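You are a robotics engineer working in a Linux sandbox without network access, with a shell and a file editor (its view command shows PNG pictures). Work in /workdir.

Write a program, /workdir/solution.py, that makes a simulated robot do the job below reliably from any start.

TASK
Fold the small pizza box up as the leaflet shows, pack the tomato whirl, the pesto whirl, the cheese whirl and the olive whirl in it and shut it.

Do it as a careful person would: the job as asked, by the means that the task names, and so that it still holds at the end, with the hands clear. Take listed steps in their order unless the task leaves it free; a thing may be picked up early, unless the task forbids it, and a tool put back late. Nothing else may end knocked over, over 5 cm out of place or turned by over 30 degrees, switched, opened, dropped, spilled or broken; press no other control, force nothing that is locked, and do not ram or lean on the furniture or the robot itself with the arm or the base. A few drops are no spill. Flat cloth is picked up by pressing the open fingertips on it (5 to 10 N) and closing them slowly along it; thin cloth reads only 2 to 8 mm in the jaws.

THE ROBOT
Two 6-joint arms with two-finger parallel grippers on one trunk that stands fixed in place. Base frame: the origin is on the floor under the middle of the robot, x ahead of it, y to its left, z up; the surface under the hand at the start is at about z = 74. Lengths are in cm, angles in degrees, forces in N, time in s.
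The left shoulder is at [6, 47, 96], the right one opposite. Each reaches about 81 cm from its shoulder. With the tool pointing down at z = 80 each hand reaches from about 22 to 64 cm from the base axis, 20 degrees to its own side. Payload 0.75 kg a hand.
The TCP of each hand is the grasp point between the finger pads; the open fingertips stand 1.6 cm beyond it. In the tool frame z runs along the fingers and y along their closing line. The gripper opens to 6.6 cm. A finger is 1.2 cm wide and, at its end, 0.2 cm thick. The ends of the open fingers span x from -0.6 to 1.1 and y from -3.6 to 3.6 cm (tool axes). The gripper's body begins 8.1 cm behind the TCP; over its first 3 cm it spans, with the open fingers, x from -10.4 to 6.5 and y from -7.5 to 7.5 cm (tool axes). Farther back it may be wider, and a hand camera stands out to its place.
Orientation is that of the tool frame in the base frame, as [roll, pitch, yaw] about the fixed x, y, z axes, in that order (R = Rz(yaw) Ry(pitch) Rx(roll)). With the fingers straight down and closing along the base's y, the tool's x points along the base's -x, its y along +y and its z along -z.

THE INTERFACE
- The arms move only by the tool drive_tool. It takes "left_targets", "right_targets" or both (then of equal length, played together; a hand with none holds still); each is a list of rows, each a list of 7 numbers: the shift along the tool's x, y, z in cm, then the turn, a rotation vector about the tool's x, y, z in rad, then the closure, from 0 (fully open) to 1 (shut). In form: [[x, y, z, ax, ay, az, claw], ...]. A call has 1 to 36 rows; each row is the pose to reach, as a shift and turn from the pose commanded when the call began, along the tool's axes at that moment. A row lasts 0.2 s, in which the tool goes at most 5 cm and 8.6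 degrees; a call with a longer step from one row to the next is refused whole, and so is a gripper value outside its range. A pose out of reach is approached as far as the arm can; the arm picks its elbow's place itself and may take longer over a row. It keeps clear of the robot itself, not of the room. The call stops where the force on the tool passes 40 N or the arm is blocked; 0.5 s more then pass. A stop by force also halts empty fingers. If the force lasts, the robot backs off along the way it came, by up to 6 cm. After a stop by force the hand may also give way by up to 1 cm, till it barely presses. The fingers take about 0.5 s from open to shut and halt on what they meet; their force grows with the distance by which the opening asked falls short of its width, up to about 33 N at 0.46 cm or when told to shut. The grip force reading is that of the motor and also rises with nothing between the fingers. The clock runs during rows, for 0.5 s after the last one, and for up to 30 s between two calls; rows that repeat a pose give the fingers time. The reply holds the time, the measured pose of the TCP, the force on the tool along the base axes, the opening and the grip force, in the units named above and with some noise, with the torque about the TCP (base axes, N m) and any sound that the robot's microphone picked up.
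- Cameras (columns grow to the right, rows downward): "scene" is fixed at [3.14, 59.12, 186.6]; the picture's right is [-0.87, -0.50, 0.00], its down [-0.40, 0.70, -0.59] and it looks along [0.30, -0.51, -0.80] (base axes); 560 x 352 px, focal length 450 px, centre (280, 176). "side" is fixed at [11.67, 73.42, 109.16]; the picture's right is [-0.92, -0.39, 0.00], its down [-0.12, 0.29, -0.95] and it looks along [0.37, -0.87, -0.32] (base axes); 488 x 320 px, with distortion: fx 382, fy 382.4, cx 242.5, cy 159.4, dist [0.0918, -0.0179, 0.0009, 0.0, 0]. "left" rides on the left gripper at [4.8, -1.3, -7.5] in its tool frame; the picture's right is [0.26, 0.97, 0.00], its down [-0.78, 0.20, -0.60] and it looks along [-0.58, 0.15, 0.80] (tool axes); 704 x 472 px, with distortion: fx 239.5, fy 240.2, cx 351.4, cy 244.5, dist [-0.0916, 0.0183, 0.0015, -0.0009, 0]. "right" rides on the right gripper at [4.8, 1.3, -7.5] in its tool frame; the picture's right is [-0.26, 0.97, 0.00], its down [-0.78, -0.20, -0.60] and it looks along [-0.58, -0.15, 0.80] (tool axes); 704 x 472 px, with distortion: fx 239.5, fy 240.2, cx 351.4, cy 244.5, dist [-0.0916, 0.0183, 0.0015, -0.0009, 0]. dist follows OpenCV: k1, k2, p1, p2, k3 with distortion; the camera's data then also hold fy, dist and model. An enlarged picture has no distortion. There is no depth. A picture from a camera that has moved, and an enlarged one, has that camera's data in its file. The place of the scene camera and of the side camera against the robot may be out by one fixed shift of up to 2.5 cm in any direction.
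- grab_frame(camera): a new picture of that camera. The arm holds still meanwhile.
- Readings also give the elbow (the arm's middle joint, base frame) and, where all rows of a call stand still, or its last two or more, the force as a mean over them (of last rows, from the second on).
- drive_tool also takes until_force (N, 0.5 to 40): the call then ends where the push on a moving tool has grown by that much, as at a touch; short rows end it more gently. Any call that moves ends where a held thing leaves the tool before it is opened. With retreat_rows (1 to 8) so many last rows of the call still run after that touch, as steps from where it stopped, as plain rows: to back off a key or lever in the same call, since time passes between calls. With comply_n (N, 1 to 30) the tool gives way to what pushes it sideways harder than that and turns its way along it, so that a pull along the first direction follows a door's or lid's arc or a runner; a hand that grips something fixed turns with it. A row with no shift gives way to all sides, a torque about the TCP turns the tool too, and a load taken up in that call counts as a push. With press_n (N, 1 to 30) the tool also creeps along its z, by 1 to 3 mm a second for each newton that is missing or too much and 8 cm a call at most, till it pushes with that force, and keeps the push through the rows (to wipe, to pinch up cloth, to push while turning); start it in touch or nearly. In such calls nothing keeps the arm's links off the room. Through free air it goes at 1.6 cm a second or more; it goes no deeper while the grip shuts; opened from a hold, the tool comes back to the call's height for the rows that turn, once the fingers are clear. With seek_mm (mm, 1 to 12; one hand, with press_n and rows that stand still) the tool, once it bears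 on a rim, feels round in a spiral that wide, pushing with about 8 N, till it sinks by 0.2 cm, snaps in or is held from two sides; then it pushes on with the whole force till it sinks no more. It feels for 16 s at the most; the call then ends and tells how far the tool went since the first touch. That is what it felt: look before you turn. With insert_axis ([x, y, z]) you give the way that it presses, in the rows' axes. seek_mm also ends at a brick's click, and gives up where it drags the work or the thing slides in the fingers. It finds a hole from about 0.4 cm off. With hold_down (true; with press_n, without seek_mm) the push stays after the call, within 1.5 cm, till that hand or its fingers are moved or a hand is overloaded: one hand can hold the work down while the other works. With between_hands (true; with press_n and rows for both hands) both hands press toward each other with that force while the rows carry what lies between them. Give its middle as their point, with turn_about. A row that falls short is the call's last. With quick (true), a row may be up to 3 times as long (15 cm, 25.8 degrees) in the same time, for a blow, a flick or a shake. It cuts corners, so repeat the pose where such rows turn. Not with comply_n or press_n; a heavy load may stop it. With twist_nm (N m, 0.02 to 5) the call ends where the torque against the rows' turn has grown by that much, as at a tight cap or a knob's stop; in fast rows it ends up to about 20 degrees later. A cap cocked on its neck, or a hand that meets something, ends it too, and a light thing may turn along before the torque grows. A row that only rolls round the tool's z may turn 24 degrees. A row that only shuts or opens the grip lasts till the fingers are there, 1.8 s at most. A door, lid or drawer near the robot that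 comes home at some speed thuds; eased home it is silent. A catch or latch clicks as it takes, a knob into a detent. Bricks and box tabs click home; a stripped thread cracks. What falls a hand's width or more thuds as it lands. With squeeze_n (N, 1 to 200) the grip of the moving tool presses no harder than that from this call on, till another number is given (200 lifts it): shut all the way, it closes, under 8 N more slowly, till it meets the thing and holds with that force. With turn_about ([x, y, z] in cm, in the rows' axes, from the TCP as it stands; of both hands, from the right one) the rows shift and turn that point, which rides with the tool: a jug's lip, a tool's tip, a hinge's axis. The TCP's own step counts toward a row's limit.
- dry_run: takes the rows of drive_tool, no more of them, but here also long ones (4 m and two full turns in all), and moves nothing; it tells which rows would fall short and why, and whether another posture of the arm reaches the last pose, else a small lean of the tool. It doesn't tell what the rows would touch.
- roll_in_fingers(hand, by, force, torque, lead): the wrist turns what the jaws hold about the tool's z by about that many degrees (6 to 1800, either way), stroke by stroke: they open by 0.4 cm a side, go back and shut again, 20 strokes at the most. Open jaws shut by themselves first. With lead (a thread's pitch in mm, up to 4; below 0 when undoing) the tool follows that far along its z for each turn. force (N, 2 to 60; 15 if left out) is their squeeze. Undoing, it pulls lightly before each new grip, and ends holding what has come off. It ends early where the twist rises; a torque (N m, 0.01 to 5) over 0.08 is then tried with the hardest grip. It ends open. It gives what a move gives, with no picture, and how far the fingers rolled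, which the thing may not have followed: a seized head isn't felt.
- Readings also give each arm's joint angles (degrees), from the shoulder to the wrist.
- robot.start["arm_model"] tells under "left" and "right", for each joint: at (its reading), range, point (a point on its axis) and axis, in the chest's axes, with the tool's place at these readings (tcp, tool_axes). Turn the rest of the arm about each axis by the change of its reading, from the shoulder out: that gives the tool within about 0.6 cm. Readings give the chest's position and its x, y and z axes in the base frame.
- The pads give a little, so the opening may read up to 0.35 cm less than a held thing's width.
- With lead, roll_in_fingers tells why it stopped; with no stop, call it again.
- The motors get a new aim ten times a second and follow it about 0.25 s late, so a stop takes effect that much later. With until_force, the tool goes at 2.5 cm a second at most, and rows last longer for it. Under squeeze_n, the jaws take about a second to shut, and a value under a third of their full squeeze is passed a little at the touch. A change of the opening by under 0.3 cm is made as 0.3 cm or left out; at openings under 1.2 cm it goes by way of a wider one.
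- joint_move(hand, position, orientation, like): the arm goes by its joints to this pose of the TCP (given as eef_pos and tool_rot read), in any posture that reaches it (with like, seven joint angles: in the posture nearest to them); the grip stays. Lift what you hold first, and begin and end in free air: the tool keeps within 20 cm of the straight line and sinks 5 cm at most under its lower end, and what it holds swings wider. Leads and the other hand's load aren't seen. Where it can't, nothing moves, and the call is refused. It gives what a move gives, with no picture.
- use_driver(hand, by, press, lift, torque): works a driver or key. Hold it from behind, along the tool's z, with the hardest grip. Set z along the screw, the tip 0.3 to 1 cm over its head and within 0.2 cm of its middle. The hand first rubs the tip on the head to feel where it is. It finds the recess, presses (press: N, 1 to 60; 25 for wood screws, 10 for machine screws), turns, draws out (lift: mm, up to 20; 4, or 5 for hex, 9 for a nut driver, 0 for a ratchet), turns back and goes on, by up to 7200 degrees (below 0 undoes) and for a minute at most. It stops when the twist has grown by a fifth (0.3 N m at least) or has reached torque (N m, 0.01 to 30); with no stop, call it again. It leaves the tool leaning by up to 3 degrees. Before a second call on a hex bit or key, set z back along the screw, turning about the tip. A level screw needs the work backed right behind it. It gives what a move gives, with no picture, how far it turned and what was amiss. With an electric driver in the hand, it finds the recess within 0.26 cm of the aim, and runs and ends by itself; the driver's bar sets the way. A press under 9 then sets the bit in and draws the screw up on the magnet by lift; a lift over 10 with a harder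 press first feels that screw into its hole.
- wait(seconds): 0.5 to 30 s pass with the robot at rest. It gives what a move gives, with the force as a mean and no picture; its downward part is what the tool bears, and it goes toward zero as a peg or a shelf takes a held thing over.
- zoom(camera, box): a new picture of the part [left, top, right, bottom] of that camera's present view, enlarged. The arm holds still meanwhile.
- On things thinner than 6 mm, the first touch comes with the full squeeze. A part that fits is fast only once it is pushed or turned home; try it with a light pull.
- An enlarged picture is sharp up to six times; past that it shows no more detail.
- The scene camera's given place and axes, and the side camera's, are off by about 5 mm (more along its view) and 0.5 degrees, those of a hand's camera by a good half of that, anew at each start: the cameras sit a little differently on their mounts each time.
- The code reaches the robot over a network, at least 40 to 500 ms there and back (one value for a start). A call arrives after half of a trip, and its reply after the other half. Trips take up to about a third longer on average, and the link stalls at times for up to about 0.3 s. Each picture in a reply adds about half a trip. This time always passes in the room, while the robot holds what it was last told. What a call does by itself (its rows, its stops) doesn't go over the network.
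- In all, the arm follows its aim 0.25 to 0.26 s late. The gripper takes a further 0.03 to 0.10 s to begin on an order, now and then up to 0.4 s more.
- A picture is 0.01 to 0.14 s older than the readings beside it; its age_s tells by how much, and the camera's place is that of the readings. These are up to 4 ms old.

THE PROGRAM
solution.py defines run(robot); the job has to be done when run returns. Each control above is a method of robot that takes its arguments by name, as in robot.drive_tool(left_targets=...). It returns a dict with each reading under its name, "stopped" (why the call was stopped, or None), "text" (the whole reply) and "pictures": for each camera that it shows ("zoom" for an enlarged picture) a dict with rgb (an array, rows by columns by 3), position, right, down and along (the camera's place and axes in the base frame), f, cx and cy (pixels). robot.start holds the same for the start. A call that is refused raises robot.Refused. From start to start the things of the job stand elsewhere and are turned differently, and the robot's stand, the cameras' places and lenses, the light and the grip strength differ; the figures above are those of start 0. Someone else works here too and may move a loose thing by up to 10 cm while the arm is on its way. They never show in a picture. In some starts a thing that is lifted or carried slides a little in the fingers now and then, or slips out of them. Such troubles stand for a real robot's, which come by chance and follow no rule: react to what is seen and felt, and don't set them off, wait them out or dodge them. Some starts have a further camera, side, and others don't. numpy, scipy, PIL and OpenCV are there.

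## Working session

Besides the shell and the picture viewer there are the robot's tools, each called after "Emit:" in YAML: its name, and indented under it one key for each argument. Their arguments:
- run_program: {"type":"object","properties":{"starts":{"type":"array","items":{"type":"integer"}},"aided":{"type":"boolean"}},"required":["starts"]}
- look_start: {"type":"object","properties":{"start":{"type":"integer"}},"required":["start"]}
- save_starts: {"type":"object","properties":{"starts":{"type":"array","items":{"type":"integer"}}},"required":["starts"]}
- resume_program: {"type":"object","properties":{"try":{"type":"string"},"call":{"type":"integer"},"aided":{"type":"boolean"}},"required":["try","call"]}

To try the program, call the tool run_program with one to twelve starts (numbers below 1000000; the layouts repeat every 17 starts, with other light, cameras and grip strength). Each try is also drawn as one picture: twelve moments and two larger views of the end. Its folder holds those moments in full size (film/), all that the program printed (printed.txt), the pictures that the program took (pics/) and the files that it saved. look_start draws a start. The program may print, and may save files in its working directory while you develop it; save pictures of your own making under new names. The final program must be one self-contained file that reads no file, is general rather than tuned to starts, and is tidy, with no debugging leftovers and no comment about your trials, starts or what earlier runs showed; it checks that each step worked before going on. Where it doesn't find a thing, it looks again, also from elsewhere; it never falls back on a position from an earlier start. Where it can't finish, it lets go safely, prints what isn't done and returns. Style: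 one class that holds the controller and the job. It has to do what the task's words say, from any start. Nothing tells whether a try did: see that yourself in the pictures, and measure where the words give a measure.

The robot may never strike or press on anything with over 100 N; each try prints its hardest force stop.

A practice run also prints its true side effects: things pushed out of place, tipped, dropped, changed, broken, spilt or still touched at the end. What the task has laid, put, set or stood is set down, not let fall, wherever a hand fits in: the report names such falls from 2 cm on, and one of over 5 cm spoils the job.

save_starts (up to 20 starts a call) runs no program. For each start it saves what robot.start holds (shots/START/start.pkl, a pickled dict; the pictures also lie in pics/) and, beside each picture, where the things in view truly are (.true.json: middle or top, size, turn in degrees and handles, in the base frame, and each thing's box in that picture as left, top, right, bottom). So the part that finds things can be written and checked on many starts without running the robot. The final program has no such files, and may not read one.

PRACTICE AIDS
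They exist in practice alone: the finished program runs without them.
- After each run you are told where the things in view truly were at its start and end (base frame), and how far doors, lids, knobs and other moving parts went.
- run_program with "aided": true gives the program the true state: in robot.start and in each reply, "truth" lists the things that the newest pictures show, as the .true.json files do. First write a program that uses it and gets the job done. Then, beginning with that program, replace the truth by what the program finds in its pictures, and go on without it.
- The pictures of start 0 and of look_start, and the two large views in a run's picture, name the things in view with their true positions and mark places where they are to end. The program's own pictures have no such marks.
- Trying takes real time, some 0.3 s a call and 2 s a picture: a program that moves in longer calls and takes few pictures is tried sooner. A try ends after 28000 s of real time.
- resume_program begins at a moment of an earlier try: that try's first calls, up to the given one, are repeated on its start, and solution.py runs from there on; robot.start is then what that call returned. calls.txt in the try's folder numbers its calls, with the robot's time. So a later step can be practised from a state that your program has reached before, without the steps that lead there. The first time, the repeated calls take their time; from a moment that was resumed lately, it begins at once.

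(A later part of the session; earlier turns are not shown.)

```bash
cd /workdir; ./st 086; cat p5_pack.py
```

```text
086_start12 0@5 1@434 2@518 3@582 4@666 5@770 6@816 7@1427 8@1506 9@1586 10@1759 11@1831
086_start13 0@6 1@506 2@577 3@684 4@767 5@849 6@895 7@1563 8@1645 9@1726 10@1908 11@1982
      1 raise the front wall: the left hand was stopped.
      1 fold the wings: the right wing doesn't stay up.
086_start2 0@7 1@443 2@518 3@594 4@692 5@785 6@837 7@1224 8@1351 9@1444 10@1712 11@1799
086_start37 0@6 1@470 2@535 3@602 4@686 5@762 6@808 7@1591 8@1672 9@1748 10@1946 11@2018
      1 fold the wings: the right wing doesn't stay up.
086_start38 0@6 1@381 2@447 3@513 4@597 5@676 6@720 7@1348 8@1426 9@1484 10@1654 11@1721
      1 fold the wings: the right wing doesn't stay up.
086_start40 0@6 1@436 2@522 3@564 4@653 5@739 6@786 7@1126 8@1207 9@1288 10@1532 11@1607
086_start41 0@7 1@478 2@555 3@634 4@728 5@819 6@872 7@1579 8@1692 9@1780 10@1983 11@2069
      1 fold the wings: the right wing doesn't stay up.
086_start42 0@7 1@403 2@502 3@556 4@654 5@746 6@803 7@2024 8@2114 9@2183 10:FAILED@2654
      1 fold the wings: the box isn't where it was expected.
      1 fold the wings: the right wing doesn't stay up.
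      1 fold the wings: the left wing doesn't stay up.
      4 pack the whirls: no whirl is to be seen.
086_start43 0@8 1@334 2@430 3@503 4@599 5@696 6@751 7@1439 8@1531 9@1623 10@1828 11@1910
      1 fold the wings: the right wing doesn't stay up.
086_start45 0@5 1@383 2@470 3@513 4@602 5@688 6@736 7@1343 8@1399 9@1482 10@1671 11@1748
      1 fold the wings: the right wing doesn't stay up.
086_start5 0@4 1@474 2@540 3@606 4@691 5@772 6@819 7@1465 8@1561 9@1643 10@1819 11@1889
      1 fold the wings: the right wing doesn't stay up.
      1 fold the flap: the box isn't where it was expected.
086_start50 0@6 1@355 2@422 3@485 4@570 5@648 6@692 7@1356 8@1492 9@1571 10@1747 11@1816
    # ------------------------------------------------------------------ packing

    def bearing(self, point):
        """The azimuth of a point from the right shoulder."""
        return np.degrees(np.arctan2(*(point - self.arms["right"].points[0])[1::-1]))

    def leaning(self, tip, toward, lean, gap=None):
        """The hand leant toward an azimuth, with level jaws and its camera underneath."""
        return self.goal(tip, self.pointing(toward, lean, toward), gap)

    def lean_for(self, tip, toward):
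        """The smallest lean at which the right hand reaches a point with room to spare."""
        for lean in range(0, 55, 5):
            wrist = tip - HAND * self.pointing(toward, lean, toward)[:, 2]
            if np.linalg.norm(wrist - self.arms["right"].points[1]) < REACH - 1:
                break
        return lean

    def clearance(self, goal):
        """How far the gripper's body stays from the box in a pose; below zero where they might meet."""
        card = (self.outline() - goal.tip) @ goal.frame + TIP
        return np.maximum(BODY.min(0) - 20 * UP - card, card - BODY.max(0)).max(1).min()

    def is_packed(self, whirl):
        return np.abs(self.in_box(whirl.top)[:2]).max() < 7

    def loose_whirls(self, count):
        """Look from one place after another till this many whirls are seen outside the box."""
        found = []
        for x, y in ([] if self.loose is None else [self.loose.mean(0)[:2] - [3, 0]]) + [(40, -34), (50, -20), (46, -6), (32, -22)]:
            seen = self.whirls(self.overlook("right", x, y), (x + 4, y), 26)
            found += [whirl for whirl in seen if not self.is_packed(whirl)
                      and all(np.linalg.norm(whirl.top - other.top) > 4.5 for other in found)]
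            if len(found) >= count:
                break
        if not found:
            raise Stuck("no whirl is to be seen")
        return sorted(found, key=lambda whirl: -whirl.score)[:count]

    def find_whirls(self):
        self.loose = np.array([whirl.top for whirl in self.loose_whirls(len(PLACES))])

    def packed_whirls(self):
        """Look into the box from above."""
        self.travel("right", self.leaning(self.spot(2, 2, 15), self.yaw + ENTRY, 15, OPEN), 2)
        view = self.take("right")
        if not self.locate(view):
            raise Stuck("the box isn't where it was expected")
        return [whirl for whirl in self.whirls(view, self.spot(0, 0), 10) if self.is_packed(whirl)]

    def carry(self, *goals, **options):
        return self.move("right", *goals, carrying=True, **options) and self.opening("right") > 4.2

    def pick(self, top, toward, lean):
        """Take up the whirl that was seen here. False if it isn't in the jaws afterwards."""
        for _ in range(4):
            self.travel("right", self.leaning(top + 6 * UP, toward, lean, OPEN), 0.4)
            seen = [whirl.top for whirl in self.whirls(self.take("right"), top, 12)]
            if not seen:
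                return False
            expected, top = top, min(seen, key=lambda point: np.linalg.norm(point - top))
            if np.linalg.norm(top - expected) > 4:
                return False
            if np.linalg.norm(top - expected) < 1.5:
                break
        grip = self.leaning(top - 1.6 * UP, toward, lean)
        self.settle("right", self.leaning(top + 1.2 * UP, toward, lean))
        self.go("right", grip, step=0.8)
        self.go("right", self.goal(gap=0), hold=7, squeeze_n=4)
        ring = np.array([self.rot(UP, angle) @ [WHIRL_RADIUS + 0.4, 0, 0] for angle in range(0, 360, 30)])
        self.arms["right"].held = np.vstack([ring + 1.9 * UP, ring - 0.9 * UP]) @ grip.frame + TIP
        return 4.4 < self.opening("right") < 5.7 and self.carry(self.goal(top + 2.6 * UP))

    def set_down(self, goal):
        """Lower the whirl in the jaws to this pose, let go and rise."""
        self.carry(self.goal(goal.tip + 1.6 * UP, goal.frame), goal, step=0.8, hold=1)
        self.arms["right"].gap = self.opening("right")
        self.go("right", self.goal(gap=6.1, rest=3), self.goal(goal.tip + 2.6 * UP), self.goal(goal.tip + 11 * UP, gap=OPEN),
                step=1.5)

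    def put(self, place, lean):
        """Carry the whirl in the jaws low round the lid, and set it down at a place in the box."""
        def at(x, y, height):
            return self.leaning(self.spot(x, y, height), self.yaw + ENTRY, lean)

        tip, frame = self.pose("right")
        (x, y, z), wide = self.in_box(tip), -16 - 7 * np.sin(np.radians(lean))
        corners = [(x, max(y, 39)), (wide, max(y, 39))] if y > 8 and x > -9 else [(wide, y)] if y > 8 else []
        path = [self.goal(tip, frame), *[self.goal(self.spot(*corner, z), frame) for corner in corners[:1]],
                *[at(*corner, z) for corner in corners]]
        path += [at(wide, 4, z), at(wide, 4, 7.5)] if corners else [at(x, y, 7.5)]
        self.disturb(0.5, 1.5)
        if not self.carry(*path):
            return
        for _ in range(3):
            above = at(*place, 7.5)
            if not self.carry(above):
                return
            if not self.locate(self.take("right")):
                if self.carry(*path[::-1]):
                    self.set_down(self.goal(tip - 4.2 * UP, frame))
                raise Stuck("the box isn't where it was expected")
            if np.linalg.norm(at(*place, 7.5).tip - above.tip) < 1.5:
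                break
        self.settle("right", at(*place, 6.5))
        self.set_down(at(*place, 0.9))
        self.disturb(0.3, 1)

    def fetch(self, top, place):
        """Move a whirl to a place in the box, with the hand at the same lean at both ends."""
        def merit(turn, lean):
            room = self.clearance(self.leaning(top - 1.6 * UP, turn, lean))
            return min(room, 2.5) - abs(self.wrap(turn - entry)) / 90 - lean / 20

        entry, radial = self.yaw + ENTRY, self.bearing(top)
        least = max(self.lean_for(self.spot(*place, 6.5), entry), self.lean_for(top + 3 * UP, radial))
        ways = [(turn, lean) for turn in radial + np.arange(-90, 91, 15) for lean in range(least, max(least, 25) + 1, 5)
                if self.lean_for(top + 3 * UP, turn) <= lean]
        turn, lean = max(ways, key=lambda way: merit(*way))
        try:
            if self.pick(top, turn, lean):
                self.put(place, lean)
        finally:
            self.arms["right"].held = None

    def pack(self):
        """Pack the tomato, the pesto, the cheese and the olive whirl, told apart by their colours."""
        order = {4: lambda whirl: -whirl.red, 3: lambda whirl: whirl.red + 0.4 * whirl.light}
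        packed = []
        for _ in range(10):
            self.arrange((35, 6), right=[self.leaning(self.spot(*place, 6.5), self.yaw + ENTRY, lean)
                                         for place, lean in zip(PLACES, (25, 25, 25, 35))])
            packed = self.packed_whirls()
            if len(packed) >= len(PLACES):
                return
            room = [min([np.linalg.norm(self.in_box(whirl.top)[:2] - place) for whirl in packed] + [5]) for place in PLACES]
            loose = self.loose_whirls(len(PLACES) - len(packed))
            self.fetch(min(loose, key=order.get(len(loose), lambda whirl: -whirl.light)).top, PLACES[np.argmax(room)])
        raise Stuck(f"only {len(packed)} whirls are in the box")

    # ------------------------------------------------------------------ the job

    def steps_of_job(self):
        """Each step: what it does, how, and the creases and shapes that are in doubt if it goes wrong."""
        def both(part):
            return [f"{side} {part}" for side in SIDES]

        return [("find the blank and the whirls", self.find_things, [], ()),
                ("fold up the sides", self.fold_sides, both("side"), ()),
                ("fold in the front ears", lambda: self.fold_ears("front"), both("front ear"), ()),
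                ("raise the front wall", self.stand_front, [], SHAPES[:5]),
                ("fold in the back ears", lambda: self.fold_ears("back"), both("back ear"), ()),
                ("roll the front wall in", self.roll_front, both("side") + both("back ear"), SHAPES[3:]),
                ("square the back ears", self.square_ears, both("back ear"), ()),
                ("fold the wings", self.fold_wings, both("wing"), ()),
                ("fold the flap", self.fold_flap, ["flap"], ()),
                ("raise the back wall", self.stand_back, ["back"], ()),
                ("pack the whirls", self.pack, [], ()),
                ("shut the lid", self.shut, [], LIDS)]

    def withdraw(self):
        """Let go with both hands and take them away from the box."""
        for hand in HANDS:
            with suppress(Stuck, self.robot.Refused):
                self.back_off(hand)
        for hand in HANDS:
            with suppress(Stuck, self.robot.Refused):
                self.park(hand)

    def attempt(self, name, step, creases, shapes):
        """Do a step; after trouble let go, find the box again and go on from what is seen."""
        for retry in range(4):
            try:
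                if retry:
                    for crease in creases:
                        self.expect(crease, self.angle(crease), 20)
                    self.disturb(2, 6, 2)
                    self.find_box(48, shapes)
                step()
                return True
            except (Stuck, self.robot.Refused) as trouble:
                print(f"Trying to {name}: {trouble}.")
                self.withdraw()
        return False

    def run(self):
        steps = self.steps_of_job()
        while steps and self.attempt(*steps[0]):
            steps.pop(0)
        self.withdraw()
        print("Not done: " + "; ".join(step[0] for step in steps) + "." if steps else "The box is packed and shut.")
```

```bash
cd /workdir && awk '/== 9/{f=1} f' runs/086_start42/log.txt | cut -c1-210 | head -150
```

```text
== 9 raise the back wall: ok t=2183 | rbe=97 ba=34 rw=90 rs=89 lbe=98 lw=94 fl=58 ls=89 rfe=90 fr=89 to=87 in=92 lfe=90 @=37.0,13.6,180
SAVED s9 at call 941
  943 bring [ 38.   13.5 180.1] -> [ 35.   6. 180.]
 945 look l ok 32/86  box 37.9,13.4,180 e(0.9,-0.2,-0) to=77/87 in=101/92
   948 pull l at -0.1,-8.3,2.5 e -0.1,0.0,0.0 w3.5/3.5 g0 F3,-2,4 | 
   949 pull l at 0.1,-8.4,2.3 e 0.1,-0.1,-0.2 w0.9/0.0 g14 F-2,2,3 | @=37.0,13.9,180
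   950 pull l at -0.1,-8.3,2.6 e -0.1,-0.0,0.1 w0.9/0.0 g14 F-5,7,2 | @=34.4,6.5,181 tilt1
   951 pull l at -0.0,-8.1,12.3 e -0.0,0.2,0.3 w6.6/6.6 g0 F-1,1,-7 | @=34.4,6.5,181
 953 look l ok 41/89  box 35.2,6.2,180 e(0.8,-0.3,-1) to=77/86 in=101/93
   955 settle r at 2.2,1.9,18.7 e 0.2,-0.1,0.2 w6.6/6.6 g0 F-8,-17,-4 | ba=32
 957 look r ok 62/132  box 35.2,6.2,180 e(0.8,-0.3,-1) to=77/86 in=102/93
 957 whirls 
 960 whirls che 1.03 [ 0.  -0.5] | tom 1.03 [ 0.2 -0.3] | pes 0.90 [ 0.1 -0.2] | oli 0.83 [-0.1 -0.3]
 962 whirls tom 0.99 [-0.1 -0.3] | pes 0.90 [-0.2 -0.1] | che 0.86 [-0.1 -0.8] | oli 0.70 [-0.3 -0.2]
   966 pick r at 3.6,45.7,0.9 e 0.4,0.0,-0.1 w6.6/6.6 g0 F3,1,6 | 
   967 pick r at 3.7,45.7,0.8 e 0.4,0.1,-0.2 w4.9/0.0 g2 F-0,0,5 | 
   968 pick r at 3.2,45.7,5.3 e -0.1,0.1,0.1 w4.9/0.0 g2 F-1,-1,-10 | 
   969 put r at -16.5,4.3,7.0 e 0.1,0.3,-0.5 w4.9/0.0 g3 F0,0,-7 | 
   970 put r at 2.6,2.7,7.2 e 0.3,0.2,-0.3 w4.9/0.0 g3 F9,18,-6 | 
 971 look r ok 55/111  box 35.3,6.1,181 e(0.9,-0.4,-0) to=77/86 in=102/93
   975 set_down r at 2.2,2.5,0.9 e -0.1,-0.0,0.0 w4.9/0.0 g3 F2,3,4 | 
   976 set_down r at 2.3,2.4,11.6 e 0.0,-0.1,-0.3 w6.4/6.6 g0 F0,0,-7 | 
 978 look r ok 65/136  box 35.3,6.0,180 e(0.9,-0.5,-1) to=77/86 in=102/93
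 978 whirls tom 0.83 [ 0.7 -0.5]
 981 whirls che 1.03 [-0.1 -0.5] | pes 0.92 [-0.1 -0.3] | oli 0.83 [-0.2 -0.5]
 983 whirls pes 0.95 [-0.4 -0.4] | che 0.76 [-0.3 -1. ] | oli 0.73 [-0.5 -0.8]
   986 pick r at 3.3,54.1,0.9 e 0.2,0.0,-0.1 w6.4/6.6 g0 F3,-1,6 | 
   987 pick r at 3.4,54.0,0.7 e 0.3,-0.0,-0.3 w5.0/0.0 g3 F2,-0,5 | 
   988 pick r at 2.8,54.2,5.4 e -0.2,0.2,0.2 w5.0/0.0 g3 F2,0,-9 | 
   !! 989 ['stopped in row 12 (right hand): the held thing left the tool; the commanded pose is now the measured one']
   989 put r STOP at -15.0,54.2,5.5 e 0.0,0.0,0.0 w2.8/0.0 g0 F-2,0,0 | 
 993 look r ok 65/137  box 35.3,6.0,180 e(0.9,-0.5,-1) to=77/86 in=102/93
 993 whirls tom 0.81 [ 0.7 -0.5]
 996 whirls che 1.11 [-0.1 -0.5] | pes 0.79 [ 0.4 -0.7]
 998 whirls che 1.03 [ 0.1 -0.4]
 1000 whirls che 0.91 [ 0.6 -0.2] | oli 0.65 [0.6 1.5]
 1002 whirls tom 0.86 [ 0.8 -0.7]
 1004 whirls che 0.71 [0.  0.3] | tom 0.71 [ 0.6 -0.7]
 1007 whirls che 1.06 [-0.1 -0.7] | pes 0.81 [ 1.3 -1.6]
   1010 pick r at -4.9,45.0,0.8 e 0.2,-0.0,-0.2 w6.6/6.6 g0 F2,1,6 | 
   1011 pick r at -4.8,45.2,0.6 e 0.3,0.1,-0.4 w0.0/0.0 g8 F-1,1,4 | 
 1015 look r ok 67/137  box 35.4,6.0,180 e(1.0,-0.5,-1) to=77/86 in=102/93
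 1015 whirls tom 0.83 [ 0.7 -0.5]
 1018 whirls che 1.03 [-0.1 -0.4] | pes 0.77 [ 0.5 -0.8]
 1020 whirls che 0.97 [ 0.2 -0.3]
 1022 whirls che 0.84 [ 0.6 -0.1] | oli 0.67 [0.7 1.7]
 1024 whirls tom 0.85 [ 0.9 -0.6]
 1026 whirls tom 0.75 [ 0.5 -0.8]
 1029 whirls che 0.95 [-0.2 -0.5] | pes 0.77 [ 2.4 -1.3] | oli 0.63 [-1.  0.]
   1032 pick r at 0.5,45.9,1.0 e 0.0,0.0,0.0 w6.6/6.6 g0 F3,-1,6 | 
   1033 pick r at 0.6,45.9,0.9 e 0.1,0.0,-0.1 w5.0/0.0 g5 F-1,0,7 | 
   1034 pick r at 0.4,45.8,5.2 e -0.1,-0.1,0.0 w5.0/0.0 g5 F-2,0,-10 | 
   1035 put r at -16.8,3.8,7.0 e 0.4,-0.2,-0.5 w5.0/0.0 g5 F0,-1,-7 | 
   1036 put r at -3.6,2.4,7.1 e 0.3,-0.1,-0.4 w5.0/0.0 g6 F12,19,-6 | 
 1037 look r ok 31/86  box 35.4,6.1,180 e(1.0,-0.4,-1) to=76/86 in=103/93
   1040 set_down r at -4.0,2.6,1.2 e -0.1,0.1,0.3 w5.0/0.0 g6 F2,4,5 | @=34.5,6.5,181
   1041 set_down r at -3.9,2.6,11.8 e 0.0,0.1,-0.1 w6.6/6.6 g0 F-0,1,-7 | @=35.1,6.2,180
 1043 look r ok 63/132  box 35.8,5.9,180 e(0.7,-0.3,-0) to=76/86 in=103/93
 1043 whirls che 0.84 [ 0.4 -0.4] | tom 0.81 [ 0.3 -0.4]
 1046 whirls pes 0.78 [ 0.5 -0.5]
 1048 whirls oli 0.55 [-0.3  2. ]
 1050 whirls che 0.75 [ 0.5 -0.5] | oli 0.65 [0.6 1.9]
 1052 whirls tom 0.82 [ 0.5 -0.4] | che 0.79 [ 0.7 -0.4]
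 1054 whirls tom 0.73 [ 0.3 -0.4]
 1057 whirls pes 0.92 [1.  0.6]
   1059 pick r at -7.6,53.0,0.9 e 0.0,-0.1,-0.1 w6.6/6.6 g0 F2,-1,5 | 
   1060 pick r at -7.5,53.0,0.8 e 0.0,-0.0,-0.2 w4.8/0.0 g3 F-1,-1,5 | 
   !! 1061 ['stopped in row 2 (right hand): the held thing left the tool; the commanded pose is now the measured one']
   1061 pick r STOP at -7.8,53.0,5.3 e 0.0,0.0,0.0 w3.3/0.0 g0 F0,-0,0 | 
 1065 look r ok 66/140  box 35.8,5.9,180 e(0.7,-0.3,-0) to=76/86 in=103/93
 1065 whirls che 0.84 [ 0.5 -0.4] | tom 0.81 [ 0.3 -0.4]
 1068 whirls pes 0.82 [ 0.2 -0.3]
 1070 whirls oli 0.58 [-0.   1.5]
 1072 whirls che 0.73 [ 0.6 -0.5] | oli 0.67 [0.7 1.9]
 1074 whirls tom 0.83 [ 0.5 -0.4] | che 0.82 [ 0.7 -0.4]
 1076 whirls tom 0.71 [ 0.3 -0.4]
 1079 whirls oli 0.94 [1.  0.2]
   1082 pick r at -6.9,53.3,1.0 e 0.1,-0.0,0.0 w6.6/6.6 g0 F3,-0,4 | 
   1083 pick r at -6.9,53.4,0.9 e 0.2,0.0,-0.1 w4.9/0.0 g2 F-2,0,4 | 
   1084 pick r at -7.1,53.5,5.3 e -0.1,0.1,0.1 w4.9/0.0 g3 F-1,1,-9 | 
   1085 put r at -18.4,4.1,6.9 e 0.0,0.1,-0.6 w4.9/0.0 g3 F12,14,-7 | 
   1086 put r at 2.2,-3.6,7.2 e -0.1,0.1,-0.3 w4.9/0.0 g3 F-8,-18,-0 | 
 1087 look r ok 34/79  box 36.0,5.9,180 e(0.9,-0.3,-0) to=76/86 in=103/93
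   1091 set_down r at 2.2,-3.6,0.8 e -0.1,0.1,-0.1 w4.9/0.0 g3 F1,3,3 | 
   1092 set_down r at 2.4,-3.6,11.6 e 0.1,0.1,-0.3 w6.4/6.6 g0 F-0,-0,-6 | @=34.8,6.5,180
 1094 look r ok 67/141  box 35.7,6.1,179 e(0.9,-0.4,-1) to=76/86 in=104/93
 1094 whirls pes 0.78 [1.3 0.6] | che 0.77 [ 0.6 -0.5] | tom 0.75 [ 0.6 -0.6]
 1097 whirls 
 1099 whirls 
 1101 whirls che 0.74 [ 0.9 -0.7]
 1103 whirls che 0.82 [ 0.8 -0.6] | tom 0.82 [ 0.7 -0.5]
 1105 whirls tom 0.71 [ 0.6 -0.7]
Trying to pack the whirls: no whirl is to be seen.
 1108 look l ok 36/88  box 35.8,6.0,180 e(1.0,-0.5,-0) to=76/86 in=104/93
 1112 look r ok 65/139  box 35.8,6.0,179 e(1.0,-0.5,-1) to=76/86 in=104/93
 1112 whirls che 0.81 [ 0.7 -0.6] | pes 0.77 [1.4 0.4] | tom 0.76 [ 0.6 -0.7]
 1115 whirls 
 1117 whirls 
 1119 whirls che 0.76 [ 0.9 -0.8]
 1121 whirls tom 0.81 [ 0.8 -0.7] | che 0.80 [ 0.9 -0.5]
 1123 whirls tom 0.70 [ 0.5 -1. ]
Trying to pack the whirls: no whirl is to be seen.
 1126 look l ok 41/91  box 35.7,6.1,180 e(0.9,-0.4,-0) to=76/86 in=104/93
 1130 look r ok 67/141  box 35.8,6.0,179 e(1.0,-0.5,-1) to=76/86 in=104/93
 1130 whirls che 0.81 [ 0.6 -0.5] | pes 0.80 [1.4 0.5] | tom 0.76 [ 0.6 -0.7]
 1133 whirls 
 1135 whirls 
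 1137 whirls che 0.75 [ 0.9 -0.8]
 1139 whirls che 0.81 [ 0.9 -0.7] | tom 0.79 [ 0.7 -0.7] | pes 0.56 [0.9 0.1]
 1141 whirls tom 0.73 [ 0.6 -0.9]
Trying to pack the whirls: no whirl is to be seen.
 1144 look l ok 43/90  box 35.8,6.0,180 e(1.0,-0.5,-0) to=76/86 in=103/93
 1148 look r ok 66/140  box 35.8,6.0,180 e(1.0,-0.5,-0) to=76/86 in=104/93
 1148 whirls che 0.79 [ 0.7 -0.6] | pes 0.78 [1.4 0.4] | tom 0.77 [ 0.7 -0.7]
 1151 whirls 
 1153 whirls 
 1155 whirls che 0.74 [ 0.8 -0.9]
 1157 whirls tom 0.83 [ 0.7 -0.7] | che 0.79 [ 0.8 -0.7]
 1159 whirls tom 0.73 [ 0.6 -0.9]
Trying to pack the whirls: no whirl is to be seen.
== 10 pack the whirls: FAILED t=2654 | rbe=97 ba=32 rw=90 li=-1 rs=89 lbe=98 lw=94 fl=57 ls=89 rfe=90 fr=89 to=86 in=93 lfe=90 @=34.8,6.5,180
SAVED s10 at call 1160
```

```bash
cd /workdir && ls runs/086_start42/pics | tail -70 | tr '\n' ' '; cat mont.py; sed -n '/def whirls/,/^    def [a-z]/p' p3_see.py; grep -n "^9[89][0-9]\|^106[01]" runs/086_start42/calls.txt | cut -c1-300 | head -30
```

```text
646_right.json 646_right.png 660_right.json 660_right.png 675_right.json 675_right.png 690_right.json 690_right.png 704_right.json 704_right.png 717_right.json 717_right.png 732_right.json 732_right.png 746_right.json 746_right.png 760_right.json 760_right.png 775_right.json 775_right.png 788_right.json 788_right.png 802_right.json 802_right.png 816_right.json 816_right.png 831_right.json 831_right.png 845_right.json 845_right.png 862_left.json 862_left.png 864_left.json 864_left.png 872_left.json 872_left.png 875_right.json 875_right.png 878_left.json 878_left.png 881_right.json 881_right.png 892_right.json 892_right.png 902_right.json 902_right.png 914_left.json 914_left.png 922_left.json 922_left.png 925_right.json 925_right.png 937_right.json 937_right.png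 947_right.json 947_right.png 949_right.json 949_right.png 961_right.json 961_right.png 971_right.json 971_right.png 984_right.json 984_right.png 986_right.json 986_right.png 988_left.json 988_left.png 993_right.json 993_right.png import sys,cv2,glob,numpy as np
d=sorted(glob.glob('/workdir/runs/*'))[-1] if sys.argv[1]=='-' else sorted(glob.glob("/workdir/runs/"+sys.argv[1]+"*"))[0]
fs=[f for p in sys.argv[4:] for f in sorted(glob.glob(d+'/'+p))]
n=int(sys.argv[2]);w=int(sys.argv[3]);h=int(w*.65);ims=[]
for f in fs:
    im=cv2.resize(cv2.imread(f),(w,h),interpolation=cv2.INTER_AREA); cv2.putText(im,f.split('/')[-1][:-4],(4,14),0,.5,(0,255,255),1); ims.append(im)
ims+=[ims[0]*0]*(-len(ims)%n)
cv2.imwrite('/workdir/pics/m.png',np.vstack([np.hstack(ims[i:i+n]) for i in range(0,len(ims),n)])); print(d,len(fs))
    def whirls(self, view, middle, reach):
        """The whirls around a point, best first: round, golden things with a rim and a spiral."""
        plane, logs, shown = self.from_above(view, middle, reach + 4, self.state[PLACE][2] + TRAY + WHIRL_HEIGHT, 0.15)
        shown = cv2.erode(shown.astype(np.float32), np.ones((5, 5)))
        x, y = np.mgrid[-28:29, -28:29] * 0.15
        radius, bearing = np.hypot(x, y), np.arctan2(y, x)

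        def mean(layer, low, high, wave=1):
            ring = (radius >= low) & (radius < high)
            return (cv2.filter2D(layer * shown, -1, ring * wave / ring.sum())
                    / np.maximum(cv2.filter2D(shown, -1, ring / ring.sum()), 0.7))

        down, across = np.gradient(cv2.GaussianBlur(logs, (0, 0), 0.7), axis=(0, 1))
        energy = (down ** 2 + across ** 2).sum(2) + 0.04 ** 2
        straight, slanted = (down ** 2 - across ** 2).sum(2) / energy, 2 * (down * across).sum(2) / energy
        spiral, rim = (mean(straight, low, high, np.cos(2 * bearing)) + mean(slanted, low, high, np.sin(2 * bearing))
                       for low, high in ((0.6, 2.2), (2.3, 2.9)))
        golden = np.clip(logs[..., :2].mean(2) - logs[..., 2] - 0.7 * self.arms[view.hand].cast, 0, 1)
        inner = mean(golden, 0, 2.5)
        score = (0.4 * spiral + 0.6 * rim + 0.5 * (inner - mean(golden, 3.4, 4.2))) * np.clip(inner / 0.4, 0, 1)
        found = []
        peaks = (score == cv2.dilate(score, np.ones((41, 41)))) & (score > 0.55)
        for i, j in np.argwhere(peaks[26:-26, 26:-26]) + 26:
            colours = logs[i - 11:i + 12, j - 11:j + 12].mean((0, 1))
            weight = np.maximum(score[i - 2:i + 3, j - 2:j + 3] - 0.9 * score[i, j], 0)[..., None]
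            found.append(SimpleNamespace(top=(plane[i - 2:i + 3, j - 2:j + 3] * weight).sum((0, 1)) / weight.sum(), score=score[i, j],
                                         red=colours[0] - colours[1], light=colours[:2].mean()))
        return sorted(found, key=lambda whirl: -whirl.score)

980:980 2274.2 s drive_tool
981:981 2274.7 s grab_frame
982:982 2277.9 s drive_tool
983:983 2278.5 s grab_frame
984:984 2280.2 s drive_tool
985:985 2281.4 s drive_tool
986:986 2283.3 s drive_tool
987:987 2286.9 s drive_tool
988:988 2288.6 s drive_tool
989:989 2292.7 s drive_tool
990:990 2295.4 s drive_tool
991:991 2301.1 s drive_tool
992:992 2302.5 s drive_tool
993:993 2303.0 s grab_frame
994:994 2304.9 s drive_tool
995:995 2309.9 s drive_tool
996:996 2310.5 s grab_frame
997:997 2313.0 s drive_tool
998:998 2313.5 s grab_frame
999:999 2316.6 s drive_tool
1060:1060 2445.4 s drive_tool
1061:1061 2447.4 s drive_tool
```

```bash
cd /workdir && ls runs/086_start42/pics | sort -n | tail -90 | grep png | tr '\n' ' '; ls runs/086_start42 | head -30; cat dev.py
```

```text
1096_right.png 1099_right.png 1107_right.png 1113_right.png 1116_right.png 1118_right.png 1120_right.png 1122_right.png 1124_right.png 1127_right.png 1136_right.png 1139_right.png 1141_right.png 1143_right.png 1145_right.png 1147_right.png 1150_right.png 1158_right.png 1165_right.png 1168_right.png 1170_right.png 1172_right.png 1174_right.png 1176_right.png 1179_left.png 1183_right.png 1186_right.png 1188_right.png 1190_right.png 1192_right.png 1195_right.png 1198_left.png 1202_right.png 1205_right.png 1207_right.png 1209_right.png 1211_right.png 1213_right.png 1216_left.png 1220_right.png 1223_right.png 1225_right.png 1227_right.png 1229_right.png 1231_right.png calls.txt
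film
film.png
log.txt
pics
printed.txt
s0.pkl
s1.pkl
s10.pkl
s2.pkl
s3.pkl
s4.pkl
s5.pkl
s6.pkl
s7.pkl
s8.pkl
s9.pkl
solution.py
v001.jpg
v001.pk
v005.jpg
v005.pk
v008.jpg
v008.pk
v014.jpg
v014.pk
v016.jpg
v016.pk
v032.jpg
v032.pk
import os,sys,pickle,time,traceback,inspect
os.environ.setdefault('OPENBLAS_NUM_THREADS','1')
from job import *
np.set_printoptions(suppress=True,precision=2,linewidth=220)
NM={'front wall':'front','wall top':'top','inner wall':'inner','back wall':'back','lid flap':'flap','right lid wing':'right wing','left lid wing':'left wing'}
def short(n): return ''.join(w[0] for w in n.split()) if ' ' in n else n[:2]
class Link:
    def __init__(s,r,n=0): s.r=r; s.start=r.start; s.n=n; s.T={}; s.fresh={}; s.note(r.start); s.Refused=r.Refused; s.t=0
    def note(s,o):
        s.fresh={}
        for t in o.get('truth',[]):
            n=t['name'].replace('small pizza box','').strip(); s.fresh[NM.get(n,n) or 'box']=t
        s.T.update(s.fresh); s.t=o.get('time_s',getattr(s,'t',0))
    def __getattr__(s,k):
        f=getattr(s.r,k)
        def g(**a):
            o=f(**a); s.n+=1; s.note(o)
            ex=[l[:170] for l in o['text'].split('\n') if not l.startswith(('left_','right_','time_s','chest','left joints','right joints','stops so far'))]
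            if ex and k=='drive_tool': print('   !!',s.n,[e[:110] for e in ex])
            return o
        return g
class Dev(PizzaBoxJob):
    def __init__(s,robot,state=None):
        if not isinstance(robot,Off): sys.stdout=open('log.txt','w',buffering=1)
        if state:
            s.table=s.loose=None; s.clicks=0; s.limit=60.5
            s.__dict__.update(pickle.load(open(state if state[0]=='/' else '/workdir/runs/'+state,'rb'))); s.robot=Link(robot,s.calls); s.robot.T={**s.T,**s.robot.T}; s.build_blank()
            for a in s.arms.values(): a.gain=getattr(a,'gain',.9); a.held=getattr(a,'held',None); a.trust=getattr(a,'trust',0)
        else: super().__init__(Link(robot))
        s.dump=True; s.told={}
    def save(s,name):
        s.calls=s.robot.n; s.T=s.robot.T; s.reading={k:v for k,v in s.reading.items() if k!='pictures'}
        pickle.dump({k:v for k,v in s.__dict__.items() if k not in('robot','sheet')},open(name+'.pkl','wb')); print('SAVED',name,'at call',s.calls)
    def tr(s,all=False):
        T=s.robot.T; b=T.get('box'); now={short(n):round(t['now']) for n,t in T.items() if 'now' in t}
        if b: now['@']=f"{b['centre'][0]},{b['centre'][1]},{b['yaw']%360:.0f}"+(f" tilt{b['tilt']}" if b['tilt'] else '')
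        o={k:v for k,v in now.items() if (all and v!=0) or (v!=s.told.get(k,0) if k=='@' else abs(v-s.told.get(k,0))>1)}; s.told.update(o)
        return ' '.join(f'{k}={v}' for k,v in o.items())
    def draw(s,view,state):
        im=view.rgb.copy(); e=s.edges(view,state,np.ones(15,bool),3)
        if e:
            for uv,l,f in zip(e.pixels,e.like.max(1),e.free):
                if f: cv2.circle(im,tuple(np.round(uv*8).astype(int)),10,(0,255,0) if l>.35 else (255,0,0),-1,cv2.LINE_AA,3)
        return im
    def fit(s,view,starts=()):
        f=super().fit(view,starts); s.fits.append(f); return f
    def locate(s,view,shapes=(),reach=12,swing=36):
        k=dict(reach=reach,swing=swing)
        pri=(s.state.copy(),s.spread.copy()); s.fits=[]; ok=super().locate(view,shapes,**k); T=s.robot.fresh
        f=next((f for f in s.fits if f.state is s.state),None) or max(s.fits,key=lambda f:f.evidence); st=f.state
        b=s.robot.T.get('box'); e=f"({st[12]-b['centre'][0]:.1f},{st[13]-b['centre'][1]:.1f},{s.wrap(st[17]-b['yaw']):.0f})" if b else ''
        sd=np.sqrt(np.diag(s.spread))
        a=' '.join(f"{short(n)}={st[18+i]:.0f}"+(f"/{T[n]['now']:.0f}" if n in T else '') for n,i in s.index.items() if i and(pri[1][18+i,18+i]>36 or(shapes and n in shapes[0])or(n in T and abs(T[n]['now']-st[18+i])>7)))
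        print(f" {s.robot.n} look {view.hand[0]} {'ok' if ok else 'FAIL'} {f.evidence:.0f}/{f.amount:.0f} {[round(f.evidence) for f in s.fits] if len(s.fits)>1 else ''} box {st[12]:.1f},{st[13]:.1f},{st[17]:.0f} e{e} {a}")
        if s.dump:
            cv2.imwrite(f'v{s.robot.n:03d}.jpg',s.draw(view,st)[:,:,::-1],[1,80]); s.fits=[]
            pickle.dump((pri,shapes,k,{k:v for k,v in s.reading.items() if k!='pictures'},view.hand,{h:(a.mount,a.cast,a.held) for h,a in s.arms.items()},T,{**s.pic,'rgb':cv2.imencode('.png',s.pic['rgb'])[1]}),open(f'v{s.robot.n:03d}.pk','wb'))
        return ok
    def find_mount(s,view):
        f=super().find_mount(view)
        if f[0]>s.arms[view.hand].trust: print(' ',s.robot.n,'mount',view.hand,round(f[0],2),f[1])
        return f
    def prepare(s,hand,picture):
        s.pic=picture; return super().prepare(hand,picture)
    def save(s,name):
        s.calls=s.robot.n; s.T=s.robot.T; s.reading={k:v for k,v in s.reading.items() if k!='pictures'}
        pickle.dump({k:v for k,v in s.__dict__.items() if k not in('robot','sheet','pic','fits')},open(name+'.pkl','wb')); print('SAVED',name,'at call',s.calls)
    def move(s,h,*goals,**k):
        ok=super().move(h,*goals,**k); f=sys._getframe(1)
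        while f.f_code.co_name in('go','carry','lift'): f=f.f_back
        tag=f.f_code.co_name; ch=s.tr()
        if tag in('settle','travel') and ok and not ch: return ok
        tip,R=s.pose(h); a=s.arms[h]; aim=s.forward(h,a.aim+s.state[OFFSETS[h]])[0]; B=s.rot(UP,s.yaw); v=lambda x,n:','.join(f'{c:.{n}f}' for c in x)
        print(f"   {s.robot.n} {tag} {h[0]}{'' if ok else ' STOP'} at {v(s.in_box(tip),1)} e {v((tip-aim)@B,1)} w{s.opening(h):.1f}/{a.gap:.1f} g{s.reading[h+'_grip_force']:.0f} F{v(s.reading[h+'_force'],0)} | {ch}")
        return ok
    def feel_table(s,job,inside):
        super().feel_table(job,inside); print('     lift',round(job.lift,2))
    def bring(s,place):
        print(' ',s.robot.n,'bring',np.round(s.state[[12,13,17]],1),'->',place); super().bring(place)
    def attempt(s,name,step,creases,shapes):
        i=[x[0] for x in s.steps_of_job()].index(name); ok=super().attempt(name,step,creases,shapes)
        print(f"== {i} {name}: {'ok' if ok else 'FAILED'} t={s.robot.t:.0f} | {s.tr(True)}"); s.save(f's{i}'); return ok
    def do(s,a,b=99):
        for st in s.steps_of_job()[a:b+1]:
            if not s.attempt(*st): return False
        if b==99: s.withdraw()
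        return True
    def snap(s,name,p=None,r=10,cam='side'):
        if not hasattr(s,'cams'): s.cams={}
        if cam not in s.cams: s.cams[cam]={k:v for k,v in s.robot.grab_frame(camera=cam)['pictures'][cam].items()}
        c=s.cams[cam]; d=(s.spot(0,0,3) if p is None else p)-c['position']; z=d@c['along']; u=c['cx']+c['f']*(d@c['right'])/z; v=c['cy']+c['f']*(d@c['down'])/z; w=c['f']*r/z; H,W=c['rgb'].shape[:2]
        o=s.robot.zoom(camera=cam,box=[int(x) for x in np.clip([u-1.5*w,v-w,u+1.5*w,v+w],0,[W,H,W,H])]); cv2.imwrite(name+'.png',o['pictures']['zoom']['rgb'][:,:,::-1])
    def whirls(s,view,middle,reach):
        F=PizzaBoxJob.whirls(s,view,middle,reach); W={k[:3]:np.array(t['centre']) for k,t in s.robot.T.items() if 'whirl' in k}; o=[]; im=view.rgb.copy()
        for f in F:
            k=min(W,key=lambda k:np.linalg.norm((W[k]-f.top)[:2])) if W else ''
            o.append(f"{k} {f.score:.2f} {np.round((f.top-(W[k] if W else 0))[:2],1)}")
            a=np.linspace(0,6.28,24)
            for uv in s.project(view,s.camera(view,s.state),f.top+2.6*np.c_[np.cos(a),np.sin(a),0*a]): cv2.circle(im,tuple(np.round(uv).astype(int)),1,(0,255,255),-1)
        print(f" {s.robot.n} whirls",' | '.join(o))
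        if s.dump: cv2.imwrite(f'w{s.robot.n:03d}.jpg',im[:,:,::-1],[1,80])
        return F
    def find_table(s,views):
        super().find_table(views); near=lambda y:next((x for x in np.arange(5,60,.5) if (s.table@[x,y,1]).max()<0),-1)
        print('  table near edge at y=-10,5,20,35:',[float(near(y)) for y in(-10,5,20,35)],'left end',max([y for y in range(70) if (s.table@[42,y,1]).max()<0]),'tray',s.loose.mean(0))
def guard(f):
    def run(robot):
        try: f(robot)
        except Exception as e: print(''.join(l for l in traceback.format_exc().splitlines(True) if '^^' not in l and '~~' not in l)[-900:])
    return run
class Off:
    offline=1; Refused=Exception
    def __init__(s,n):
        import json
        s.start=pickle.load(open(f'/workdir/shots/{n}/start.pkl','rb')); s.start['truth']=[t for c in s.start['pictures'] for t in json.load(open(f'/workdir/shots/{n}/pics/000_{c}.true.json'))['things']]
def replay(path,start=7):
    d=Dev(Off(start%17)); d.dump=False; pri,shapes,k,d.reading,hand,arms,T,pic=pickle.load(open(path,'rb')); d.state,d.spread=pri[0].copy(),pri[1].copy()
    st=os.path.dirname(path)+'/s0.pkl'
    if os.path.exists(st): d.arms=pickle.load(open(st,'rb'))['arms']
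    for h,(m,c,held) in arms.items(): d.arms[h].mount,d.arms[h].cast,d.arms[h].held=m,c,held
    d.robot.fresh=T; d.robot.T=T; return d,d.prepare(hand,{**pic,'rgb':cv2.imdecode(pic['rgb'],1)}),shapes,k
```

```bash
cd /workdir && python3 mont.py 086_start42 3 520 w983.jpg w996.jpg w1007.jpg w1018.jpg w1029.jpg w1046.jpg w1057.jpg w1068.jpg w1079.jpg w1094.jpg
```

```text
/workdir/runs/086_start42 10
```

View /workdir/pics/m.png

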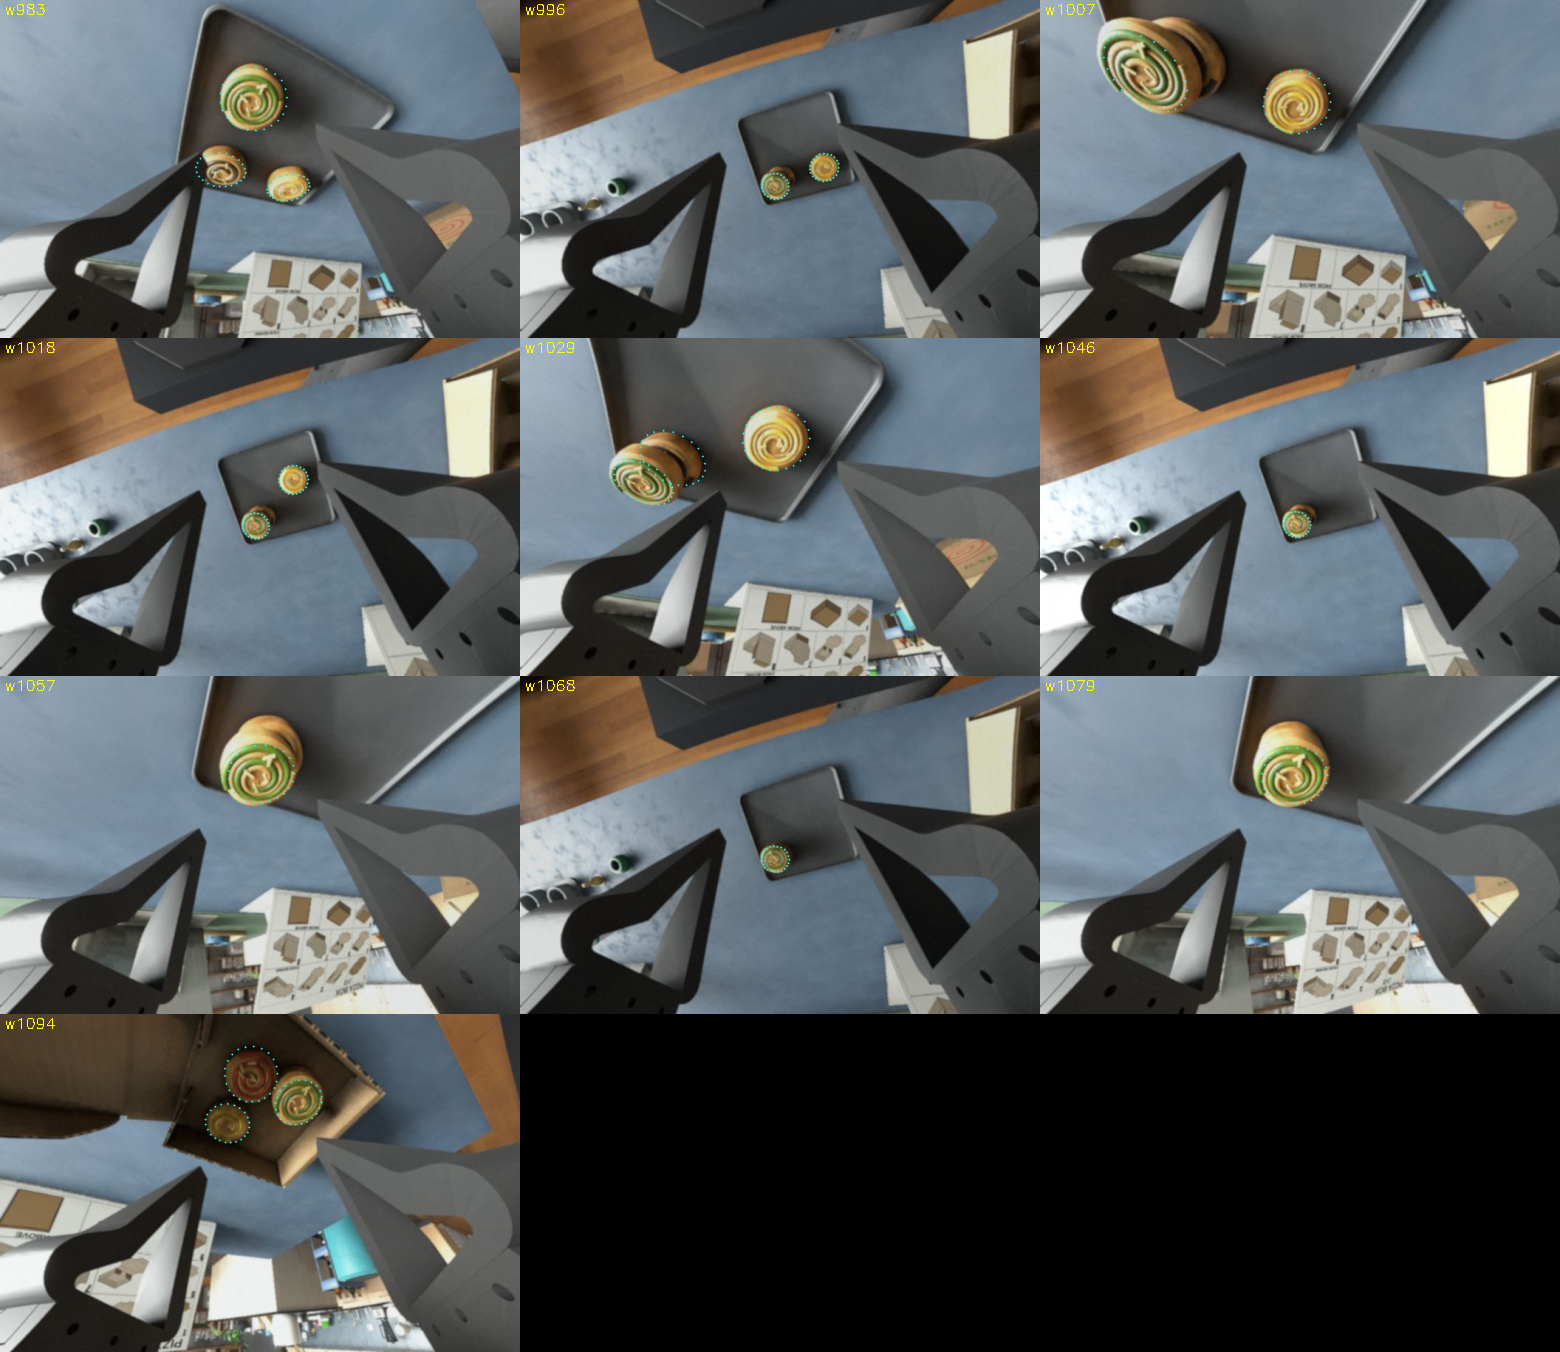

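```bash
cd /workdir && sed -n '/    def job(/,/    def fold_sides/p' p4_job.py
```

```text
    def job(hand, panel, at, outer, width=0.0):
        """A hand at work on a panel: the place on its crease, which finger is outside, and the panel's width."""
        return SimpleNamespace(hand=hand, panel=panel, at=at, outer=outer, width=width, lift=0.0)

    def jaws(self, job, inside, roll, width, height=CARD, press=0.0, gap=None, rest=0):
        """The hand astride a crease: one fingertip this far inside it, and rolled about that tip."""
        inward = -self.way(*self.outward[self.index[job.panel]])
        toward = np.degrees(np.arctan2(inward[1], inward[0]))
        across = -inward * np.cos(np.radians(roll)) + UP * np.sin(np.radians(roll))
        tip = self.spot(*job.at, height + job.lift) + inside * inward + width / 2 * across
        return self.goal(tip, self.pointing(toward + 90 * job.outer, -roll, toward), width if gap is None else gap,
                         -press * UP, -job.outer * width / 2 * (roll > -4.5), rest)

    def feel_table(self, job, inside):
        """Touch the table with the outer fingertip, to learn its height more exactly than the camera tells."""
        job.lift = 0.0
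        touch = self.jaws(job, inside, -9, OPEN, 1.03, 9)
        touch.finger = job.outer * OPEN / 2
        self.travel(job.hand, self.jaws(job, inside, -9, OPEN, 1.9), 0.2)
        self.go(job.hand, self.jaws(job, inside, -9, OPEN, 1.6), touch, step=0.5, hold=1)
        tip, frame = self.pose(job.hand)
        height = self.in_box(tip + touch.finger * frame[:, 1])[2]
        job.lift = height if abs(height) < 0.4 else 0.0

    def span(self, job, inside, angle, roll):
        """The opening at which the outer finger touches the panel."""
        angle, roll, radius = np.radians(angle), np.radians(roll), np.linspace(0, job.width, 60)
        x = -radius * np.cos(angle) - CARD / 2 * np.sin(angle) - inside
        z = radius * np.sin(angle) - CARD / 2 * (1 + np.cos(angle))
        across, up = z * np.sin(roll) - x * np.cos(roll), x * np.sin(roll) + z * np.cos(roll)
        return across[up >= 0].max() if (up >= 0).any() else across[-1]

    def prise(self, job, most, press=15):
        """Raise a flat or low panel: pinch its edge against a fingertip on its neighbour and roll the hand."""
        hand, angle = job.hand, np.radians(self.angle(job.panel))
        edge, rise = job.width * np.cos(angle), max(job.width * np.sin(angle) - CARD / 2, 0)
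        inside, flat = OPEN - edge, rise < 0.8
        if flat:
            self.feel_table(job, inside - 0.7)
            above, skim = self.jaws(job, inside - 0.5, -8, OPEN, 1.8), self.random.uniform(0.88, 0.98)
            inside, roll, widest = inside + 0.4, 14, OPEN - 1.2
            landing = [self.jaws(job, inside - 0.9, -8, OPEN, skim, rest=1), self.jaws(job, inside, -8, OPEN, skim),
                       self.jaws(job, inside, -5.5, OPEN, 0.56, press)]
            tilts = np.r_[np.linspace(-5.5, 0, 9), np.linspace(1.5, roll, 8)]
            pinch = [self.jaws(job, inside - shut / 4, tilt, OPEN - shut / 2, max(CARD, -0.105 * tilt), press,
                               OPEN - 1.2 * shut) for tilt, shut in zip(tilts, np.interp(tilts, (-6, -1), (0, 1)))]
        else:
            above, roll, widest = self.jaws(job, inside - 0.5, 0, OPEN, 1.6), 0, OPEN
            landing = [self.jaws(job, inside - 0.5, 0, OPEN, 0.6), self.jaws(job, inside, 0, OPEN, 0.6),
                       self.jaws(job, inside, 0, OPEN, press=1, rest=1), self.jaws(job, inside, 0, OPEN, press=press)]
            pinch = [self.jaws(job, inside, 0, OPEN, press=press, gap=OPEN - 2, rest=4)]
        self.travel(hand, above, 0.2)
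        held = self.move(hand, *landing, step=0.4, turn=2) and self.move(hand, *pinch, squeeze_n=9)
        width, reached = self.opening(hand), 0
        inside -= (OPEN - width) / 2
        reach = width - edge
        self.arms[hand].gap = min(width - 0.5, widest)
        for rolls in np.linspace(roll, most, 7)[1:].reshape(3, 2):
            if not held or (flat and self.opening(hand) < min(width - 0.45, widest + 0.1)):
                break
            goals = []
            for roll in rolls:
                along = min(rise + reach * np.sin(np.radians(roll)), job.width)
                width = np.sqrt(job.width ** 2 - along ** 2) + reach * np.cos(np.radians(roll))
                goals.append(self.jaws(job, inside, roll, width, press=press, gap=min(width - 0.5, widest)))
            reached = roll + np.degrees(np.arcsin(along / job.width))
            held = self.move(hand, *goals, turn=3, carrying=True)
        self.let_go(job, inside, roll)
        return reached

    def bend(self, job, target, most):
        """Fold a steep panel over: one fingertip holds its neighbour down while the other closes on it."""
        hand, angle = job.hand, self.angle(job.panel)
        inside = min(OPEN - job.width * np.cos(np.radians(angle)) - 0.6, job.width + 0.3)
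        self.travel(hand, self.jaws(job, inside, 0, OPEN, 1.5), 0.2)
        self.go(hand, self.jaws(job, inside, 0, OPEN, press=1, rest=2), self.jaws(job, inside, 0, OPEN, press=12), step=0.5)
        for angles in np.linspace(angle, target, 16).reshape(4, 4):
            rolls = np.clip(0.8 * (angles - max(angle, 65)), 0, most)
            goals = [self.jaws(job, inside, roll, self.span(job, inside, bent, roll), press=np.interp(bent, (80, 130), (12, 18)))
                     for bent, roll in zip(angles, rolls)]
            if not self.move(hand, *goals, turn=4, squeeze_n=200):
                break
        self.let_go(job, inside, rolls[-1])

    def let_go(self, job, inside, roll):
        """Open the jaws about the inner fingertip, so that the panel springs back freely, and lift the hand."""
        self.arms[job.hand].gap = self.opening(job.hand)
        for press in (10, 2, 0):
            if self.move(job.hand, self.jaws(job, inside, 0.6 * roll, OPEN, press=press),
                         self.jaws(job, inside, 0.3 * roll, OPEN, press=0.4 * press),
                         self.jaws(job, inside, 0.1 * roll, OPEN, 0.8), self.jaws(job, inside, 0, OPEN, 7),
                         step=1.5, turn=4, squeeze_n=200):
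                return
        raise Stuck(f"the {job.hand} hand is caught")

    def fold_poses(self, *jobs):
        return [self.jaws(job, inside, roll, OPEN, press=roll > 0) for job in jobs
                for inside, roll in ((OPEN - job.width, -7), (OPEN - job.width, 44), (job.width, 20))]

    def fold(self, job, home, rest, target, most):
        """Crease a panel that lies beside a flat one, in stages, till it stays at about the angle of rest."""
        bends, angle = 0, self.angle(job.panel)
        for _ in range(16):
            self.arrange(home, **{job.hand: self.fold_poses(job)})
            outlook = 9 if angle < 27 else np.interp(self.angle(job.panel), (35, 70), (1.5, 6))
            self.hover(job.hand, lambda: self.jaws(job, outlook, 0, OPEN, 9))
            angle = self.angle(job.panel)
            if angle >= rest + 5 - 5 * min(bends, 3):
                return
            if angle < 50:
                reached = self.prise(job, 41 if angle < 12 else 32 if angle < 22 else 46 if angle < 35 else most)
            else:
                reached = min(target, 135) if angle < 58 else target
                self.bend(job, reached, most)
                bends += reached == target
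            self.expect(job.panel, (max(0.6 * reached - 8, angle) + angle) / 2, 15)
            self.disturb()
        raise Stuck(f"the {job.panel} doesn't stay up")

    def fold_sides(self):
```

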